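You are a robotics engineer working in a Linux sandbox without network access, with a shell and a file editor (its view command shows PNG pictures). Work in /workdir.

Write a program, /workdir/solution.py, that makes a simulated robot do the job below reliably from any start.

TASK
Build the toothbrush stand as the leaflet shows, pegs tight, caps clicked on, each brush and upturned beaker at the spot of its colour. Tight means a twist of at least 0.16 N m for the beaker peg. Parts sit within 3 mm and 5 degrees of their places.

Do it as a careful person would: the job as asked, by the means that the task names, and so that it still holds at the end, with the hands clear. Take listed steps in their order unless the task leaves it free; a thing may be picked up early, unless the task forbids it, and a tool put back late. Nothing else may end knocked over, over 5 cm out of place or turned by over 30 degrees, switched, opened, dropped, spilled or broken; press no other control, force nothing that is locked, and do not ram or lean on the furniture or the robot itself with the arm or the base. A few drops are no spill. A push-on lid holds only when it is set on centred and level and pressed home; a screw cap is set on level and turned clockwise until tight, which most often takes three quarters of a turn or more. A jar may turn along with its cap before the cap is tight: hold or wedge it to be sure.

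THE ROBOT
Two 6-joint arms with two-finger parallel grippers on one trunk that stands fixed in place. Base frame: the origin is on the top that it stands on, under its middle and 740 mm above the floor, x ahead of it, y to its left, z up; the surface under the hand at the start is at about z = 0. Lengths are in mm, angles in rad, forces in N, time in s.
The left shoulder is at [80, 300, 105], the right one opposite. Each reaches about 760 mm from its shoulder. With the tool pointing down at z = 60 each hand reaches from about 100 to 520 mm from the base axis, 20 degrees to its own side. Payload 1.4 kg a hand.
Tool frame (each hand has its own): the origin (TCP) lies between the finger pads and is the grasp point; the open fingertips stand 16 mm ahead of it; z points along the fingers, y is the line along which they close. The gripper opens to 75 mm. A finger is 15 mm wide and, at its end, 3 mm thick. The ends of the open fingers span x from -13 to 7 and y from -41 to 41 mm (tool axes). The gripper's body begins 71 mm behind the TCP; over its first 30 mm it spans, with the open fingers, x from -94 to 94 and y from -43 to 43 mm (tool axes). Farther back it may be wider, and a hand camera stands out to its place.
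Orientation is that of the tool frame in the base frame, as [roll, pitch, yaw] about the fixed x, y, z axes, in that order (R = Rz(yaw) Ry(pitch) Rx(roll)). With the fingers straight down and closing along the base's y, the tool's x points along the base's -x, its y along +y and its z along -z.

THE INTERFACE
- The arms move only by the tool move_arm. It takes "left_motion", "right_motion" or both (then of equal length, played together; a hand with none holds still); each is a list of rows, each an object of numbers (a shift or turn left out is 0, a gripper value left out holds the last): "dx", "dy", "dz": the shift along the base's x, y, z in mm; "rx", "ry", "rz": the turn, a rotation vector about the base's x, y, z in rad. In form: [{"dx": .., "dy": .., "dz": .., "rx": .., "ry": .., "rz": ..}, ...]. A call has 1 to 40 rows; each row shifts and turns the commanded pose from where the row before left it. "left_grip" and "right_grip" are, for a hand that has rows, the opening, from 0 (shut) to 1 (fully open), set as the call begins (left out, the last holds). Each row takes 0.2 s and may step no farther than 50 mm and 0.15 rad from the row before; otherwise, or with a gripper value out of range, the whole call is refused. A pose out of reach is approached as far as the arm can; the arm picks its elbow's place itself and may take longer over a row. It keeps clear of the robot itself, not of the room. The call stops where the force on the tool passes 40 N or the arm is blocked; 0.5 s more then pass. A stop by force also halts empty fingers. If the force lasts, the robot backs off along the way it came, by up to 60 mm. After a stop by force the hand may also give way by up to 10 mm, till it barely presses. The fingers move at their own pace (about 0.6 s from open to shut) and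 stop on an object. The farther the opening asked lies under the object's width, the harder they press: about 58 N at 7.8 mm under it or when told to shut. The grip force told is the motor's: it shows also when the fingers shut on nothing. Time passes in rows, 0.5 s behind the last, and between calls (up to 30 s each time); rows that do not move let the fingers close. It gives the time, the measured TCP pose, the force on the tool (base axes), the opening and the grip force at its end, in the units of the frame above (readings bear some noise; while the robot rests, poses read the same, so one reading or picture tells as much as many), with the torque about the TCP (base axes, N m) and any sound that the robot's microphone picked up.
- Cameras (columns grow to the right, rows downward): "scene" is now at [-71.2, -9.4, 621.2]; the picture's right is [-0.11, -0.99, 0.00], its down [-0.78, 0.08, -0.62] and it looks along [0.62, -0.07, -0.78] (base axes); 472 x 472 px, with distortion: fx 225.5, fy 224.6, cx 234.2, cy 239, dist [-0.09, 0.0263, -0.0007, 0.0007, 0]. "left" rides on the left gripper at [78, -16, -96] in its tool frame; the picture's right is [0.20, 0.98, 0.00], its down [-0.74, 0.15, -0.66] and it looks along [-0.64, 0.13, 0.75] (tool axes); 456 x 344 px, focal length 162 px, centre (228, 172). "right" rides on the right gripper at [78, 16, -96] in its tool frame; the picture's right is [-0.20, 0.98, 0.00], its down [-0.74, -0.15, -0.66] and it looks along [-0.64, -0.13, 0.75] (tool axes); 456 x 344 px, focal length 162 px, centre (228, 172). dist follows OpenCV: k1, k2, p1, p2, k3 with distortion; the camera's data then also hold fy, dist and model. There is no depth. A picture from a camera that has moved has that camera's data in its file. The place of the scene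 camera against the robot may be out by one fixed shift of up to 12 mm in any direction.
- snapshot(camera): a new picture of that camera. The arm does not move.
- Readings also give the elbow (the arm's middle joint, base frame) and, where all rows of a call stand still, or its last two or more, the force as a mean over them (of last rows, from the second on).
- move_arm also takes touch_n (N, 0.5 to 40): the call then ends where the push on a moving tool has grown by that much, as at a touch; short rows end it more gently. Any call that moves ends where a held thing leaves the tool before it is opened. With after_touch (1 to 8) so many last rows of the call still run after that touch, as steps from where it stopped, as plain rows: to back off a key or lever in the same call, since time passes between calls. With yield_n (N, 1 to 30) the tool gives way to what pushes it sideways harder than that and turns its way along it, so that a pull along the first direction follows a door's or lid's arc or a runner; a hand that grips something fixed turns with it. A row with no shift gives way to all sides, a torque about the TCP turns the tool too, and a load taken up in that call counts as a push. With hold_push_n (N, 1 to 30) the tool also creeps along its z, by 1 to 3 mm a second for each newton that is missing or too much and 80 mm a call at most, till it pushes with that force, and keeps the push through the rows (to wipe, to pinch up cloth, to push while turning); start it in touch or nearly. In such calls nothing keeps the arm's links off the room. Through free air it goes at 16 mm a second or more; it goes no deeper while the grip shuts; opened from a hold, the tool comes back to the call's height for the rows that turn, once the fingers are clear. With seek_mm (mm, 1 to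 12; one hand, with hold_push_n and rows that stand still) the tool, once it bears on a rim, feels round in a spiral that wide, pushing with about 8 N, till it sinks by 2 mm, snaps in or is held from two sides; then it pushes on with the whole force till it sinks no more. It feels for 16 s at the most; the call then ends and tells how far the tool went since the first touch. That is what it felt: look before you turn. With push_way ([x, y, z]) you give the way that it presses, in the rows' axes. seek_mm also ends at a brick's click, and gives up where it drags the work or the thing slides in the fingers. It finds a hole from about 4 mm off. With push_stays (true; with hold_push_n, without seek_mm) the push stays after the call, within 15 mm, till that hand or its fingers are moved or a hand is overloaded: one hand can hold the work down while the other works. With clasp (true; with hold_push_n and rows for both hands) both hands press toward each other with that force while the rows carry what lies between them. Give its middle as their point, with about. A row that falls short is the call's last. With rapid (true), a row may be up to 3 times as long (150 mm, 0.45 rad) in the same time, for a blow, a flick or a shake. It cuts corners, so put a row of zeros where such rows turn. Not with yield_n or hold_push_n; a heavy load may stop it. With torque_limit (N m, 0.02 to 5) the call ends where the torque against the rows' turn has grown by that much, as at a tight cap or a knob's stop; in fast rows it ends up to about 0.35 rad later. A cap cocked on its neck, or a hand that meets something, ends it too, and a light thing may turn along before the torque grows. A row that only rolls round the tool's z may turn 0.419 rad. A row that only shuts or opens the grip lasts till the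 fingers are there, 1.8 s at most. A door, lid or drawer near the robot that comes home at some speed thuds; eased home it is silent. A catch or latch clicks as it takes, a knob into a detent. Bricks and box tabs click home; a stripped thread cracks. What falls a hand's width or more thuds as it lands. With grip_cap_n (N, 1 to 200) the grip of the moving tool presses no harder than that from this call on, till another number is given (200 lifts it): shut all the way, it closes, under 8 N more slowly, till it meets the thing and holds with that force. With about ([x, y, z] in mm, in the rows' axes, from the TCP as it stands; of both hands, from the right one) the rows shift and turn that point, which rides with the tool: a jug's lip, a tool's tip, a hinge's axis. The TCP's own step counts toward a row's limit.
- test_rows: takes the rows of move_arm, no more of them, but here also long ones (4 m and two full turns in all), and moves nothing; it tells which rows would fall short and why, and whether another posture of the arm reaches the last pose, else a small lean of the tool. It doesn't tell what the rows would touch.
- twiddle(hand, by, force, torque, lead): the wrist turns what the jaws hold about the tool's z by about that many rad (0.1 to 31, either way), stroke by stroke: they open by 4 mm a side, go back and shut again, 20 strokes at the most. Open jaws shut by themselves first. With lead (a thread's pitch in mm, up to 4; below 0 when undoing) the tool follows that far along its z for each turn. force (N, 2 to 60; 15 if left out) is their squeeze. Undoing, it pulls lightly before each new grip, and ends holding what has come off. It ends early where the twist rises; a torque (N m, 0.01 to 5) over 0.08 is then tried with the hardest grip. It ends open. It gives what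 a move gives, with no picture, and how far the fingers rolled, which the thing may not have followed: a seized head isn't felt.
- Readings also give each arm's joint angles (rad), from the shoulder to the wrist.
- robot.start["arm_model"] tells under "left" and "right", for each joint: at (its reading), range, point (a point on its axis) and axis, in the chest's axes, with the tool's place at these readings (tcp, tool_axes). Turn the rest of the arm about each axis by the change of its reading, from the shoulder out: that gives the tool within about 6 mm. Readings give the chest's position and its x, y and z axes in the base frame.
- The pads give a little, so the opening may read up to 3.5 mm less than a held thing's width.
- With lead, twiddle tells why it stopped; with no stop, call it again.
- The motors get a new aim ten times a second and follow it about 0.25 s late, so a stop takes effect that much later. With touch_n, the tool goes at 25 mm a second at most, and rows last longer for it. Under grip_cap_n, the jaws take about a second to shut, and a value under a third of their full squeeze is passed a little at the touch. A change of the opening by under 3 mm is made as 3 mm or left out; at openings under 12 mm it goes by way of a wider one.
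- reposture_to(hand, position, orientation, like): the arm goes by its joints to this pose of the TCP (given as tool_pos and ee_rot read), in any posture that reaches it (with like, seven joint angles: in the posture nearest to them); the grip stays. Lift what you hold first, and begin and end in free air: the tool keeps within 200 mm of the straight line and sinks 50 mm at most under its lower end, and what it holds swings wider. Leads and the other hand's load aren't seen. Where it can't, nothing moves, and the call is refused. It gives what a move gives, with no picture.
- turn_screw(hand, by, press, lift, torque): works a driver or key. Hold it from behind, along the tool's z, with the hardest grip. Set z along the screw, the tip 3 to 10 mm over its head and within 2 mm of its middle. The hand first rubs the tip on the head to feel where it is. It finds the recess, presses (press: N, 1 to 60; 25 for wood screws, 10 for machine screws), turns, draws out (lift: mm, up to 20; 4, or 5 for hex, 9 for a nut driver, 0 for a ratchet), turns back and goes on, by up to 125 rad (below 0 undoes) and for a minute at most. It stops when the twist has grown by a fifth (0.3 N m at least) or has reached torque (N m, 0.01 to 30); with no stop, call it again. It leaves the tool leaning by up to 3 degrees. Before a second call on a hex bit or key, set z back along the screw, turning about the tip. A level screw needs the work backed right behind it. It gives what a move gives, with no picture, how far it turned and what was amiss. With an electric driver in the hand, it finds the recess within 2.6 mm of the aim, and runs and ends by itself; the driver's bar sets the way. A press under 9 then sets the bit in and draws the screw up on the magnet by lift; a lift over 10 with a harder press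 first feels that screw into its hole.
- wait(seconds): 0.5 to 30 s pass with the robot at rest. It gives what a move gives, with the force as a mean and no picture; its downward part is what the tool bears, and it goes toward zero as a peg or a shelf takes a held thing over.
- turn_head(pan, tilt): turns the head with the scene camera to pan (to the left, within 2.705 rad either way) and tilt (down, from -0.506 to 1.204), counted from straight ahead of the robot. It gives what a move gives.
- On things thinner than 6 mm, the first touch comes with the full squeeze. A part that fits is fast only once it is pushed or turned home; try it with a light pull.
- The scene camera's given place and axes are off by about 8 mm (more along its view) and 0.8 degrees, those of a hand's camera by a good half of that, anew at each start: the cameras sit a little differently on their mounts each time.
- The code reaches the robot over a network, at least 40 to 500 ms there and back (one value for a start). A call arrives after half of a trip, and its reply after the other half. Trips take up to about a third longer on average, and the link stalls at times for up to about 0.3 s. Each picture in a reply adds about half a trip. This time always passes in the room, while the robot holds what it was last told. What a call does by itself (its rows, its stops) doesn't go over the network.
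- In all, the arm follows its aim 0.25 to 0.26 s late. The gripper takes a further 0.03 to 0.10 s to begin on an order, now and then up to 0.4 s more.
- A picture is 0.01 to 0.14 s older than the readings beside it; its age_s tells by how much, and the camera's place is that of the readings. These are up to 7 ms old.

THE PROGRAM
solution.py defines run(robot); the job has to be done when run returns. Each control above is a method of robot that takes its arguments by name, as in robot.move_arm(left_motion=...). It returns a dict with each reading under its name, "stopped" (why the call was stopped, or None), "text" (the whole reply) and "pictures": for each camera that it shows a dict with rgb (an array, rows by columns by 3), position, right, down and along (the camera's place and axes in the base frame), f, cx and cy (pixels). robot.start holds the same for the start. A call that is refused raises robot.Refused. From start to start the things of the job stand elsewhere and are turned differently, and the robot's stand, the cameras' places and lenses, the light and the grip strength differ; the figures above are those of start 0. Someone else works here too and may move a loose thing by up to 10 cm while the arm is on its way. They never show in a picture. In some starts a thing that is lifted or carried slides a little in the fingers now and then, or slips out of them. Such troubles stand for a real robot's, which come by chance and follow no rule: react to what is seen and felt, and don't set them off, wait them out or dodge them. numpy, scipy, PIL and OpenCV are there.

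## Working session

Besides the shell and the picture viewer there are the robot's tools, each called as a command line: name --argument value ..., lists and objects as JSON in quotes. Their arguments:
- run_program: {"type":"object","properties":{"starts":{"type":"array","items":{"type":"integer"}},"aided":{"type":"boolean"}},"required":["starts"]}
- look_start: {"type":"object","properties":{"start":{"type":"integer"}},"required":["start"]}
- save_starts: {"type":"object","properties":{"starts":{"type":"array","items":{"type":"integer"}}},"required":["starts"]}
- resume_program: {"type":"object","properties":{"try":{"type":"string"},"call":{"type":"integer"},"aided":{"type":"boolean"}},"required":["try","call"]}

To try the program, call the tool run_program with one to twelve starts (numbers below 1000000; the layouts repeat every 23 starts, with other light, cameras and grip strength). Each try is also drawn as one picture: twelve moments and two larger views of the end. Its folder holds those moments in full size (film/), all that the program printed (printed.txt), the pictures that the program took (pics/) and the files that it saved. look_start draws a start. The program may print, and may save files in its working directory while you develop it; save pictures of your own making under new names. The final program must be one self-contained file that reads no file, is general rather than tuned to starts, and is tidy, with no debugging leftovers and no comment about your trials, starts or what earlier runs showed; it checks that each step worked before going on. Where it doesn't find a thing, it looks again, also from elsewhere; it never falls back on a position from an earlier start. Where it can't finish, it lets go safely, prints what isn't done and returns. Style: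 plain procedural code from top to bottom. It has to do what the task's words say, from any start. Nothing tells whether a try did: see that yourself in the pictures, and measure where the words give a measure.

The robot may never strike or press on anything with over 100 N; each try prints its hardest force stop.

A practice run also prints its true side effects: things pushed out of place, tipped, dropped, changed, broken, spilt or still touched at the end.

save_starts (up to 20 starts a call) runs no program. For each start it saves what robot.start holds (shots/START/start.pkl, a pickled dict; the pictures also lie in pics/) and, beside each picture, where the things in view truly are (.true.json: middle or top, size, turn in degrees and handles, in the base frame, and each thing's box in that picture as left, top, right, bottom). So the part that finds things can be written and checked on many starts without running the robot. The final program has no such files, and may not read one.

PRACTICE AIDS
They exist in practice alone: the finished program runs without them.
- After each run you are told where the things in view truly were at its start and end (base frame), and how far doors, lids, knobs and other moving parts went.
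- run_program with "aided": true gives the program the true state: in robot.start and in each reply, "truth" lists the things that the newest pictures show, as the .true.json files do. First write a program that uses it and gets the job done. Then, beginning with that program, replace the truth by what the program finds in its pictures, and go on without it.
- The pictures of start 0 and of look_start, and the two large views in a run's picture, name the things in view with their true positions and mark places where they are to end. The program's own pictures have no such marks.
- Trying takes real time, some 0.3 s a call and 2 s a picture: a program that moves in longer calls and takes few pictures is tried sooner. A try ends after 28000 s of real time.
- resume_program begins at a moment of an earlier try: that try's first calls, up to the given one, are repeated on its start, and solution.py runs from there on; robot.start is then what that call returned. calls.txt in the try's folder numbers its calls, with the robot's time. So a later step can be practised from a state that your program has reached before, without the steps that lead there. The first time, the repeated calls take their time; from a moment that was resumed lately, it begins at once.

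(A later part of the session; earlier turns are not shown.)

run_program --starts '[134,135,136,137,138,139,140,141,142,143]'

```text
start 134: the program ran to its end; ended at 1529 s after 712 calls; force stops 0; side effects: none; picture: runs/043_start134/film.png
truly, at the start (base frame, mm): drip dish middle [258.0, 263.0, 10.0], turned 70.0 degrees; brush bridge middle [377.0, -69.0, 6.0], turned -141.0 degrees; bamboo post middle [328.0, 193.0, 65.0], turned -90.0 degrees; bamboo post middle [328.0, 137.0, 65.0], turned -90.0 degrees; green beaker middle [170.0, -501.0, 43.0], turned -165.0 degrees; orange beaker middle [159.0, -399.0, 43.0], turned -118.0 degrees; red toothbrush middle [315.0, -405.0, 97.0], turned -90.0 degrees; yellow toothbrush middle [315.0, -485.0, 97.0], turned -90.0 degrees; pink toothbrush middle [315.0, -365.0, 97.0], turned -90.0 degrees; black toothbrush middle [315.0, -445.0, 97.0], turned -90.0 degrees; post cap middle [92.0, 48.0, 9.0], turned -129.0 degrees; post cap middle [164.0, 213.0, 9.0], turned 158.0 degrees; beaker peg middle [390.0, 361.0, 16.0], turned 109.0 degrees; mouthwash bottle middle [653.0, 420.0, 107.0], turned -95.0 degrees; lid middle [653.0, 420.0, 202.0], turned -95.0 degrees; shower gel bottle middle [653.0, -640.0, 88.0], turned -85.0 degrees
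truly, at the end (base frame, mm): drip dish middle [207.0, -111.0, 24.0], turned -90.0 degrees; brush bridge middle [208.0, -111.0, 106.0], turned -90.0 degrees; bamboo post middle [208.0, -196.0, 65.0], turned -90.0 degrees; bamboo post middle [208.0, -25.0, 65.0], turned -90.0 degrees; green beaker middle [208.0, 35.0, 76.0], turned -19.0 degrees; orange beaker middle [207.0, -255.0, 76.0], turned -2.0 degrees; red toothbrush middle [204.0, -57.0, 110.0], turned -90.0 degrees; yellow toothbrush middle [204.0, -92.0, 110.0], turned -91.0 degrees; pink toothbrush middle [204.0, -128.0, 110.0], turned -91.0 degrees; black toothbrush middle [202.0, -167.0, 110.0], turned -89.0 degrees; post cap middle [208.0, -196.0, 121.0], turned -80.0 degrees; post cap middle [208.0, -25.0, 121.0], turned 153.0 degrees; lid middle [653.0, 420.0, 202.0], turned -95.0 degrees; stand foot middle [208.0, -110.0, 16.0], turned -90.0 degrees; mouthwash bottle middle [653.0, 420.0, 107.0], turned -95.0 degrees
truly, parts that move: shower gel bottle flip lid turns from 0 (shut) to 150 (open) degrees: -0 at the start, -0 to -0 on the way, -0 at the end
Setback: the peg lies elsewhere than thought
The stand is built.

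start 135: the program ran to its end; ended at 1543 s after 666 calls; force stops 0; side effects: none; picture: runs/043_start135/film.png
truly, at the start (base frame, mm): drip dish middle [455.0, -53.0, 10.0], turned -65.0 degrees; brush bridge middle [359.0, -199.0, 6.0], turned -86.0 degrees; bamboo post middle [378.0, 193.0, 65.0], turned -90.0 degrees; bamboo post middle [378.0, 137.0, 65.0], turned -90.0 degrees; green beaker middle [242.0, -504.0, 43.0], turned 94.0 degrees; orange beaker middle [194.0, -374.0, 43.0], turned -180.0 degrees; red toothbrush middle [365.0, -405.0, 97.0], turned -90.0 degrees; yellow toothbrush middle [365.0, -485.0, 97.0], turned -90.0 degrees; pink toothbrush middle [362.0, -364.0, 96.0], turned -95.0 degrees; black toothbrush middle [365.0, -445.0, 97.0], turned -90.0 degrees; post cap middle [331.0, 58.0, 9.0], turned -177.0 degrees; beaker peg middle [181.0, 204.0, 16.0], turned 163.0 degrees; post cap middle [433.0, 126.0, 9.0], turned -133.0 degrees; beaker peg middle [408.0, 296.0, 16.0], turned -170.0 degrees; mouthwash bottle middle [703.0, 420.0, 107.0], turned -95.0 degrees; leaflet middle [636.0, -30.0, 133.0], turned -86.0 degrees
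truly, at the end (base frame, mm): drip dish middle [258.0, -110.0, 24.0], turned 90.0 degrees; brush bridge middle [258.0, -110.0, 106.0], turned -90.0 degrees; bamboo post middle [258.0, -196.0, 65.0], turned -90.0 degrees; bamboo post middle [258.0, -24.0, 65.0], turned -90.0 degrees; green beaker middle [258.0, 36.0, 76.0], turned 3.0 degrees; orange beaker middle [258.0, -255.0, 76.0], turned -148.0 degrees; red toothbrush middle [253.0, -56.0, 110.0], turned -90.0 degrees; yellow toothbrush middle [255.0, -92.0, 110.0], turned -90.0 degrees; pink toothbrush middle [254.0, -127.0, 110.0], turned -93.0 degrees; black toothbrush middle [253.0, -163.0, 110.0], turned -90.0 degrees; post cap middle [258.0, -196.0, 121.0], turned -166.0 degrees; beaker peg middle [258.0, 35.0, 68.0], turned 89.0 degrees; post cap middle [258.0, -24.0, 121.0], turned -147.0 degrees; lid middle [703.0, 420.0, 202.0], turned -95.0 degrees
truly, parts that move: shower gel bottle flip lid turns from 0 (shut) to 150 (open) degrees: -0 at the start, -0 to -0 on the way, -0 at the end
Setback: the beaker does not sit right
The stand is built.

start 136: the program ran to its end; ended at 1394 s after 604 calls; force stops 0; side effects: none; picture: runs/043_start136/film.png
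truly, at the start (base frame, mm): drip dish middle [130.0, -47.0, 10.0], turned -128.0 degrees; brush bridge middle [422.0, -123.0, 6.0], turned 78.0 degrees; bamboo post middle [378.0, 193.0, 65.0], turned -90.0 degrees; bamboo post middle [378.0, 137.0, 65.0], turned -90.0 degrees; green beaker middle [200.0, -500.0, 43.0], turned 11.0 degrees; orange beaker middle [178.0, -389.0, 43.0], turned 142.0 degrees; red toothbrush middle [365.0, -405.0, 97.0], turned -90.0 degrees; yellow toothbrush middle [365.0, -487.0, 97.0], turned -75.0 degrees; pink toothbrush middle [365.0, -365.0, 97.0], turned -90.0 degrees; black toothbrush middle [368.0, -441.0, 97.0], turned -105.0 degrees; post cap middle [215.0, 121.0, 9.0], turned 126.0 degrees; beaker peg middle [197.0, 311.0, 16.0], turned 142.0 degrees; post cap middle [169.0, 67.0, 9.0], turned -166.0 degrees; beaker peg middle [283.0, 178.0, 16.0], turned 173.0 degrees; mouthwash bottle middle [703.0, 420.0, 107.0], turned -95.0 degrees; lid middle [703.0, 420.0, 202.0], turned -95.0 degrees
truly, at the end (base frame, mm): drip dish middle [257.0, -110.0, 24.0], turned -90.0 degrees; brush bridge middle [258.0, -110.0, 106.0], turned 90.0 degrees; bamboo post middle [258.0, -196.0, 65.0], turned -180.0 degrees; bamboo post middle [258.0, -24.0, 65.0], turned -90.0 degrees; green beaker middle [259.0, 35.0, 76.0], turned 136.0 degrees; orange beaker middle [259.0, -256.0, 76.0], turned 109.0 degrees; red toothbrush middle [253.0, -56.0, 110.0], turned -90.0 degrees; yellow toothbrush middle [255.0, -92.0, 110.0], turned -91.0 degrees; pink toothbrush middle [254.0, -128.0, 110.0], turned -91.0 degrees; black toothbrush middle [253.0, -165.0, 110.0], turned -91.0 degrees; post cap middle [258.0, -196.0, 121.0], turned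 122.0 degrees; post cap middle [258.0, -24.0, 121.0], turned 124.0 degrees; stand foot middle [258.0, -110.0, 16.0], turned -90.0 degrees
truly, parts that move: shower gel bottle flip lid turns from 0 (shut) to 150 (open) degrees: -0 at the start, -0 to -0 on the way, -0 at the end
The stand is built.

start 137: the program ran to its end; ended at 1651 s after 692 calls; force stops 0; side effects: none; picture: runs/043_start137/film.png
truly, at the start (base frame, mm): drip dish middle [382.0, 185.0, 10.0], turned -148.0 degrees; brush bridge middle [263.0, -54.0, 6.0], turned 58.0 degrees; bamboo post middle [510.0, 329.0, 65.0], turned -135.0 degrees; bamboo post middle [470.0, 289.0, 65.0], turned -135.0 degrees; green beaker middle [-128.0, 24.0, 43.0], turned -15.0 degrees; orange beaker middle [-60.0, 91.0, 43.0], turned 76.0 degrees; red toothbrush middle [78.0, -85.0, 97.0], turned -135.0 degrees; yellow toothbrush middle [21.0, -141.0, 97.0], turned -135.0 degrees; pink toothbrush middle [106.0, -57.0, 97.0], turned -135.0 degrees; black toothbrush middle [49.0, -113.0, 97.0], turned -135.0 degrees; post cap middle [271.0, 427.0, 9.0], turned 0.0 degrees; beaker peg middle [524.0, 417.0, 16.0], turned -7.0 degrees; post cap middle [440.0, 350.0, 9.0], turned -29.0 degrees; beaker peg middle [696.0, 341.0, 16.0], turned 111.0 degrees; shower gel bottle middle [151.0, -490.0, 88.0], turned -130.0 degrees; leaflet middle [545.0, -11.0, 133.0], turned -132.0 degrees
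truly, at the end (base frame, mm): drip dish middle [210.0, 200.0, 24.0], turned -135.0 degrees; brush bridge middle [210.0, 200.0, 106.0], turned -135.0 degrees; bamboo post middle [149.0, 139.0, 65.0], turned 135.0 degrees; bamboo post middle [271.0, 260.0, 65.0], turned -135.0 degrees; green beaker middle [312.0, 301.0, 76.0], turned 116.0 degrees; orange beaker middle [108.0, 97.0, 76.0], turned 99.0 degrees; red toothbrush middle [246.0, 243.0, 110.0], turned -142.0 degrees; yellow toothbrush middle [220.0, 216.0, 110.0], turned -136.0 degrees; pink toothbrush middle [195.0, 190.0, 110.0], turned -135.0 degrees; black toothbrush middle [168.0, 165.0, 110.0], turned -135.0 degrees; post cap middle [271.0, 260.0, 121.0], turned -49.0 degrees; post cap middle [149.0, 139.0, 121.0], turned -48.0 degrees; shower gel bottle flip lid middle [150.0, -490.0, 180.0], turned to -0.0 degrees (shut 0.0, open 150.0); shower gel bottle middle [151.0, -490.0, 88.0], turned -130.0 degrees; stand foot middle [210.0, 199.0, 16.0], turned -135.0 degrees
truly, parts that move: shower gel bottle flip lid turns from 0 (shut) to 150 (open) degrees: -0 at the start, -0 to -0 on the way, -0 at the end
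Setback: no clear way for the left arm
Setback: the brush lies elsewhere than thought
The stand is built.

start 138: the program ran to its end; ended at 1229 s after 599 calls; force stops 0; side effects: none; picture: runs/043_start138/film.png
truly, at the start (base frame, mm): drip dish middle [486.0, 249.0, 10.0], turned 94.0 degrees; brush bridge middle [436.0, -156.0, 6.0], turned 128.0 degrees; bamboo post middle [378.0, 243.0, 65.0], turned -90.0 degrees; bamboo post middle [378.0, 187.0, 65.0], turned -90.0 degrees; green beaker middle [374.0, -525.0, 43.0], turned -119.0 degrees; orange beaker middle [231.0, -334.0, 43.0], turned 126.0 degrees; red toothbrush middle [365.0, -355.0, 97.0], turned -90.0 degrees; yellow toothbrush middle [366.0, -435.0, 97.0], turned -80.0 degrees; pink toothbrush middle [365.0, -315.0, 97.0], turned -90.0 degrees; black toothbrush middle [365.0, -395.0, 97.0], turned -90.0 degrees; post cap middle [132.0, 37.0, 9.0], turned 167.0 degrees; beaker peg middle [163.0, 344.0, 16.0], turned 74.0 degrees; post cap middle [181.0, 238.0, 9.0], turned 179.0 degrees; beaker peg middle [375.0, 317.0, 16.0], turned -45.0 degrees; mouthwash bottle middle [703.0, 470.0, 107.0], turned -95.0 degrees; lid middle [703.0, 470.0, 202.0], turned -95.0 degrees
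truly, at the end (base frame, mm): drip dish middle [258.0, -61.0, 24.0], turned 90.0 degrees; brush bridge middle [259.0, -60.0, 106.0], turned -90.0 degrees; bamboo post middle [259.0, -146.0, 65.0], turned 180.0 degrees; bamboo post middle [259.0, 26.0, 65.0], turned -90.0 degrees; green beaker middle [259.0, 86.0, 76.0], turned -5.0 degrees; orange beaker middle [259.0, -204.0, 76.0], turned 135.0 degrees; red toothbrush middle [255.0, -6.0, 110.0], turned -91.0 degrees; yellow toothbrush middle [254.0, -43.0, 110.0], turned -93.0 degrees; pink toothbrush middle [254.0, -80.0, 110.0], turned -91.0 degrees; black toothbrush middle [254.0, -115.0, 110.0], turned -88.0 degrees; post cap middle [259.0, -146.0, 121.0], turned 116.0 degrees; post cap middle [259.0, 26.0, 121.0], turned -5.0 degrees
truly, parts that move: shower gel bottle flip lid turns from 0 (shut) to 150 (open) degrees: -0 at the start, -0 to -0 on the way, -0 at the end
The stand is built.

start 139: the program ran to its end; ended at 1423 s after 674 calls; force stops 0; side effects: none; picture: runs/043_start139/film.png
truly, at the start (base frame, mm): drip dish middle [450.0, 70.0, 10.0], turned 63.0 degrees; brush bridge middle [450.0, -171.0, 6.0], turned -60.0 degrees; bamboo post middle [378.0, 193.0, 65.0], turned -90.0 degrees; bamboo post middle [378.0, 137.0, 65.0], turned -90.0 degrees; green beaker middle [293.0, -606.0, 43.0], turned -120.0 degrees; orange beaker middle [216.0, -361.0, 43.0], turned -138.0 degrees; red toothbrush middle [365.0, -405.0, 97.0], turned -90.0 degrees; yellow toothbrush middle [364.0, -486.0, 97.0], turned -73.0 degrees; pink toothbrush middle [365.0, -365.0, 97.0], turned -90.0 degrees; black toothbrush middle [365.0, -445.0, 97.0], turned -90.0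 degrees; post cap middle [284.0, 155.0, 9.0], turned -88.0 degrees; beaker peg middle [205.0, 370.0, 16.0], turned -170.0 degrees; post cap middle [143.0, 222.0, 9.0], turned -115.0 degrees; beaker peg middle [325.0, 313.0, 16.0], turned -108.0 degrees; mouthwash bottle middle [703.0, 420.0, 107.0], turned -95.0 degrees; lid middle [703.0, 420.0, 202.0], turned -95.0 degrees
truly, at the end (base frame, mm): drip dish middle [260.0, -109.0, 24.0], turned 89.0 degrees; brush bridge middle [260.0, -109.0, 106.0], turned 89.0 degrees; bamboo post middle [259.0, -195.0, 65.0], turned 180.0 degrees; bamboo post middle [261.0, -23.0, 65.0], turned -91.0 degrees; green beaker middle [262.0, 37.0, 76.0], turned -4.0 degrees; orange beaker middle [258.0, -255.0, 76.0], turned -65.0 degrees; red toothbrush middle [256.0, -55.0, 110.0], turned -90.0 degrees; yellow toothbrush middle [256.0, -91.0, 110.0], turned -92.0 degrees; pink toothbrush middle [256.0, -127.0, 110.0], turned -90.0 degrees; black toothbrush middle [254.0, -163.0, 110.0], turned -91.0 degrees; post cap middle [261.0, -23.0, 121.0], turned -9.0 degrees; post cap middle [259.0, -195.0, 121.0], turned 53.0 degrees; stand foot middle [260.0, -109.0, 16.0], turned -91.0 degrees
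truly, parts that move: shower gel bottle flip lid turns from 0 (shut) to 150 (open) degrees: -0 at the start, -0 to -0 on the way, -0 at the end
Setback: the peg slipped out of the fingers
Setback: the beaker does not sit right
The stand is built.

start 140: the program ran to its end; ended at 2036 s after 806 calls; force stops 0; side effects: none; picture: runs/043_start140/film.png
truly, at the start (base frame, mm): drip dish middle [156.0, 55.0, 10.0], turned 87.0 degrees; brush bridge middle [388.0, 27.0, 6.0], turned 60.0 degrees; bamboo post middle [378.0, 243.0, 65.0], turned -90.0 degrees; bamboo post middle [378.0, 187.0, 65.0], turned -90.0 degrees; green beaker middle [340.0, -513.0, 43.0], turned -80.0 degrees; orange beaker middle [151.0, -228.0, 43.0], turned 4.0 degrees; red toothbrush middle [365.0, -355.0, 97.0], turned -90.0 degrees; yellow toothbrush middle [365.0, -435.0, 97.0], turned -90.0 degrees; pink toothbrush middle [365.0, -315.0, 97.0], turned -90.0 degrees; black toothbrush middle [365.0, -395.0, 97.0], turned -90.0 degrees; post cap middle [318.0, 180.0, 9.0], turned 40.0 degrees; beaker peg middle [300.0, 259.0, 16.0], turned 50.0 degrees; post cap middle [125.0, 158.0, 9.0], turned 66.0 degrees; beaker peg middle [425.0, 337.0, 16.0], turned -144.0 degrees; mouthwash bottle middle [703.0, 470.0, 107.0], turned -95.0 degrees; lid middle [703.0, 470.0, 202.0], turned -95.0 degrees
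truly, at the end (base frame, mm): drip dish middle [258.0, -60.0, 24.0], turned 90.0 degrees; brush bridge middle [258.0, -60.0, 106.0], turned 90.0 degrees; bamboo post middle [258.0, -146.0, 65.0], turned 180.0 degrees; bamboo post middle [258.0, 26.0, 65.0], turned -90.0 degrees; green beaker middle [258.0, 85.0, 76.0], turned -155.0 degrees; orange beaker middle [259.0, -205.0, 76.0], turned -65.0 degrees; red toothbrush middle [253.0, -7.0, 110.0], turned -91.0 degrees; yellow toothbrush middle [254.0, -42.0, 110.0], turned -90.0 degrees; pink toothbrush middle [254.0, -78.0, 110.0], turned -90.0 degrees; black toothbrush middle [253.0, -115.0, 110.0], turned -90.0 degrees; post cap middle [258.0, 26.0, 121.0], turned -42.0 degrees; post cap middle [258.0, -146.0, 121.0], turned 130.0 degrees
truly, parts that move: shower gel bottle flip lid turns from 0 (shut) to 150 (open) degrees: -0 at the start, -0 to -0 on the way, -0 at the end
Setback: the fingers did not close on the cap
Setback: the fingers did not close on the cap
Setback: the fingers did not close on the beaker
Setback: the fingers did not close on the beaker
Setback: the brush does not sit right
Setback: the fingers did not close on the brush
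Setback: the brush lies elsewhere than thought
The stand is built.

start 141: the program ran to its end; ended at 1434 s after 687 calls; force stops 0; side effects: none; picture: runs/043_start141/film.png
truly, at the start (base frame, mm): drip dish middle [416.0, 31.0, 10.0], turned -21.0 degrees; brush bridge middle [433.0, -171.0, 6.0], turned 114.0 degrees; bamboo post middle [378.0, 243.0, 65.0], turned -90.0 degrees; bamboo post middle [378.0, 187.0, 65.0], turned -90.0 degrees; green beaker middle [230.0, -504.0, 43.0], turned 167.0 degrees; orange beaker middle [121.0, -169.0, 43.0], turned 175.0 degrees; red toothbrush middle [365.0, -355.0, 97.0], turned -90.0 degrees; yellow toothbrush middle [362.0, -437.0, 97.0], turned -108.0 degrees; pink toothbrush middle [365.0, -315.0, 97.0], turned -90.0 degrees; black toothbrush middle [365.0, -395.0, 97.0], turned -90.0 degrees; post cap middle [159.0, 152.0, 9.0], turned -36.0 degrees; beaker peg middle [276.0, 324.0, 16.0], turned -22.0 degrees; post cap middle [272.0, 191.0, 9.0], turned 90.0 degrees; beaker peg middle [447.0, 283.0, 16.0], turned 96.0 degrees; mouthwash bottle middle [703.0, 470.0, 107.0], turned -95.0 degrees; lid middle [703.0, 470.0, 202.0], turned -95.0 degrees
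truly, at the end (base frame, mm): drip dish middle [258.0, -60.0, 24.0], turned -90.0 degrees; brush bridge middle [258.0, -60.0, 106.0], turned -90.0 degrees; bamboo post middle [258.0, -146.0, 65.0], turned 180.0 degrees; bamboo post middle [258.0, 26.0, 65.0], turned -92.0 degrees; green beaker middle [258.0, 85.0, 76.0], turned -27.0 degrees; orange beaker middle [257.0, -205.0, 76.0], turned -137.0 degrees; red toothbrush middle [254.0, -6.0, 110.0], turned -91.0 degrees; yellow toothbrush middle [253.0, -42.0, 110.0], turned -92.0 degrees; pink toothbrush middle [254.0, -80.0, 110.0], turned -90.0 degrees; black toothbrush middle [254.0, -114.0, 110.0], turned -90.0 degrees; post cap middle [258.0, -146.0, 121.0], turned -88.0 degrees; post cap middle [258.0, 26.0, 121.0], turned 124.0 degrees
truly, parts that move: shower gel bottle flip lid turns from 0 (shut) to 150 (open) degrees: -0 at the start, -0 to -0 on the way, -0 at the end
Setback: the peg is not where it was
Setback: the peg slipped out of the fingers
The stand is built.

start 142: the program ran to its end; ended at 1931 s after 844 calls; force stops 5, the hardest at 41 N; side effects: none; picture: runs/043_start142/film.png
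truly, at the start (base frame, mm): drip dish middle [472.0, 175.0, 10.0], turned 97.0 degrees; brush bridge middle [154.0, -294.0, 6.0], turned -95.0 degrees; bamboo post middle [378.0, 243.0, 65.0], turned -90.0 degrees; bamboo post middle [378.0, 187.0, 65.0], turned -90.0 degrees; green beaker middle [248.0, -439.0, 43.0], turned 159.0 degrees; orange beaker middle [269.0, -347.0, 43.0], turned -136.0 degrees; red toothbrush middle [366.0, -359.0, 97.0], turned -75.0 degrees; yellow toothbrush middle [367.0, -433.0, 97.0], turned -74.0 degrees; pink toothbrush middle [365.0, -315.0, 97.0], turned -90.0 degrees; black toothbrush middle [362.0, -393.0, 96.0], turned -96.0 degrees; post cap middle [351.0, 55.0, 9.0], turned 62.0 degrees; beaker peg middle [271.0, 399.0, 16.0], turned -99.0 degrees; post cap middle [93.0, 178.0, 9.0], turned 59.0 degrees; beaker peg middle [392.0, 308.0, 16.0], turned -21.0 degrees; mouthwash bottle middle [703.0, 470.0, 107.0], turned -95.0 degrees; lid middle [703.0, 470.0, 202.0], turned -95.0 degrees
truly, at the end (base frame, mm): drip dish middle [258.0, -61.0, 24.0], turned 90.0 degrees; brush bridge middle [258.0, -61.0, 106.0], turned -90.0 degrees; bamboo post middle [258.0, -147.0, 65.0], turned 180.0 degrees; bamboo post middle [258.0, 25.0, 65.0], turned -90.0 degrees; green beaker middle [258.0, 84.0, 76.0], turned -68.0 degrees; orange beaker middle [257.0, -205.0, 76.0], turned -65.0 degrees; red toothbrush middle [253.0, -7.0, 110.0], turned -86.0 degrees; yellow toothbrush middle [253.0, -43.0, 110.0], turned -90.0 degrees; pink toothbrush middle [255.0, -79.0, 110.0], turned -87.0 degrees; black toothbrush middle [253.0, -115.0, 110.0], turned -89.0 degrees; post cap middle [258.0, -147.0, 121.0], turned 131.0 degrees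; post cap middle [258.0, 25.0, 121.0], turned -57.0 degrees
truly, parts that move: shower gel bottle flip lid turns from 0 (shut) to 150 (open) degrees: -0 at the start, -0 to -0 on the way, -0 at the end
Setback: could not find: holder, post, post
Setback: the right arm was stopped on its way
Setback: the fingers did not close on the beaker
Setback: the beaker does not sit right
Setback: the brush does not sit right
The stand is built.

start 143: the program ran to its end; ended at 1676 s after 868 calls; force stops 0; side effects: none; picture: runs/043_start143/film.png
truly, at the start (base frame, mm): drip dish middle [417.0, 32.0, 10.0], turned -165.0 degrees; brush bridge middle [90.0, -80.0, 6.0], turned 88.0 degrees; bamboo post middle [378.0, 243.0, 65.0], turned -90.0 degrees; bamboo post middle [378.0, 187.0, 65.0], turned -90.0 degrees; green beaker middle [220.0, -451.0, 43.0], turned 92.0 degrees; orange beaker middle [198.0, -353.0, 43.0], turned -29.0 degrees; red toothbrush middle [365.0, -355.0, 97.0], turned -90.0 degrees; yellow toothbrush middle [364.0, -436.0, 97.0], turned -75.0 degrees; pink toothbrush middle [365.0, -315.0, 97.0], turned -90.0 degrees; black toothbrush middle [365.0, -395.0, 97.0], turned -90.0 degrees; post cap middle [262.0, 165.0, 9.0], turned -92.0 degrees; beaker peg middle [356.0, 429.0, 16.0], turned -55.0 degrees; post cap middle [189.0, 199.0, 9.0], turned -101.0 degrees; beaker peg middle [467.0, 313.0, 16.0], turned 83.0 degrees; mouthwash bottle middle [703.0, 470.0, 107.0], turned -95.0 degrees; stand foot middle [258.0, -60.0, 16.0], turned -90.0 degrees
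truly, at the end (base frame, mm): drip dish middle [258.0, -61.0, 24.0], turned 90.0 degrees; brush bridge middle [90.0, -80.0, 6.0], turned 88.0 degrees; bamboo post middle [471.0, 60.0, 10.0], turned -35.0 degrees; bamboo post middle [258.0, 26.0, 65.0], turned -90.0 degrees; green beaker middle [220.0, -451.0, 43.0], turned 92.0 degrees; orange beaker middle [198.0, -353.0, 43.0], turned -29.0 degrees; red toothbrush middle [365.0, -355.0, 97.0], turned -90.0 degrees; yellow toothbrush middle [364.0, -436.0, 97.0], turned -75.0 degrees; pink toothbrush middle [365.0, -315.0, 97.0], turned -90.0 degrees; black toothbrush middle [365.0, -395.0, 97.0], turned -90.0 degrees; post cap middle [253.0, 158.0, 9.0], turned -94.0 degrees; beaker peg middle [356.0, 429.0, 16.0], turned -55.0 degrees; post cap middle [189.0, 199.0, 9.0], turned -101.0 degrees; beaker peg middle [467.0, 313.0, 16.0], turned 83.0 degrees
truly, parts that move: shower gel bottle flip lid turns from 0 (shut) to 150 (open) degrees: -0 at the start, -0 to -0 on the way, -0 at the end
Setback: no way to take the post to its place
Setback: no way to take the post to its place
Setback: no way to take the post to its place
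Setback: the post is not where it was
Setback: the post is not where it was
Setback: no way to take the post to its place
Setback: the post is not where it was
Setback: the post is not where it was
Setback: no way to take the post to its place
Setback: no way to take the post to its place
Setback: no way to take the post to its place
Setback: the post is not where it was
Setback: the post lies elsewhere than thought
Setback: the post lies elsewhere than thought
Setback: no way to take the post to its place
Setback: the post lies elsewhere than thought
Setback: no way to take the post to its place
Setback: no way to take the post to its place
Setback: no way to take the post to its place
Setback: no way to take the post to its place
Setback: no way to take the post to its place
Setback: no way to take the post to its place
Setback: the fingers did not close on the post
Setback: the post does not go in
Setback: the post does not go in
Setback: the fingers did not close on the post
Setback: the post does not go in
Setback: the post does not go in
Setback: the post does not go in
Setback: the post does not go in
Giving up: too many setbacks
Not done: wood bridge, wood post, red brush, yellow brush, pink brush, dark brush, green beaker, orange beaker, white peg, white peg, dark cap, dark cap
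```

```bash
cd /workdir; cmp solution.py runs/043_start143/solution.py && echo "solution.py is the file that was run"; wc -l runs/043_start143/calls.txt; grep -n -i "stop\|heard\|thud" runs/043_start14[23]/calls.txt runs/043_start139/calls.txt runs/043_start141/calls.txt | cut -c1-200 | head -20; sed -n 1,3p runs/043_start143/calls.txt | cut -c1-200; ls runs/043_start143/pics | wc -l
```

```text
solution.py is the file that was run
868 runs/043_start143/calls.txt
1 8.6 s move_arm
2 11.2 s move_arm
3 11.3 s snapshot
562
```

View /workdir/runs/043_start143/film.png

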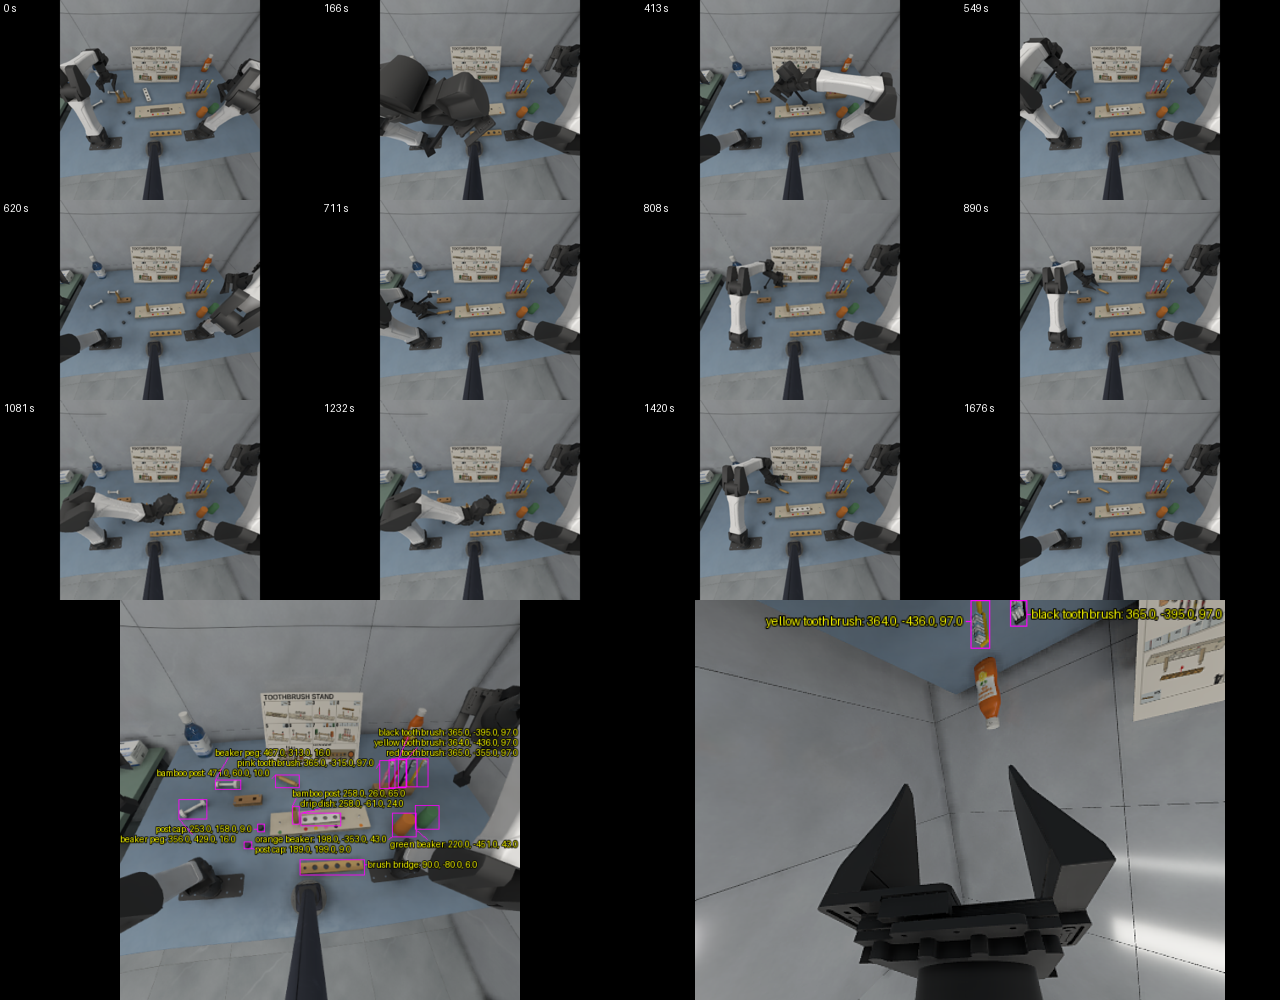

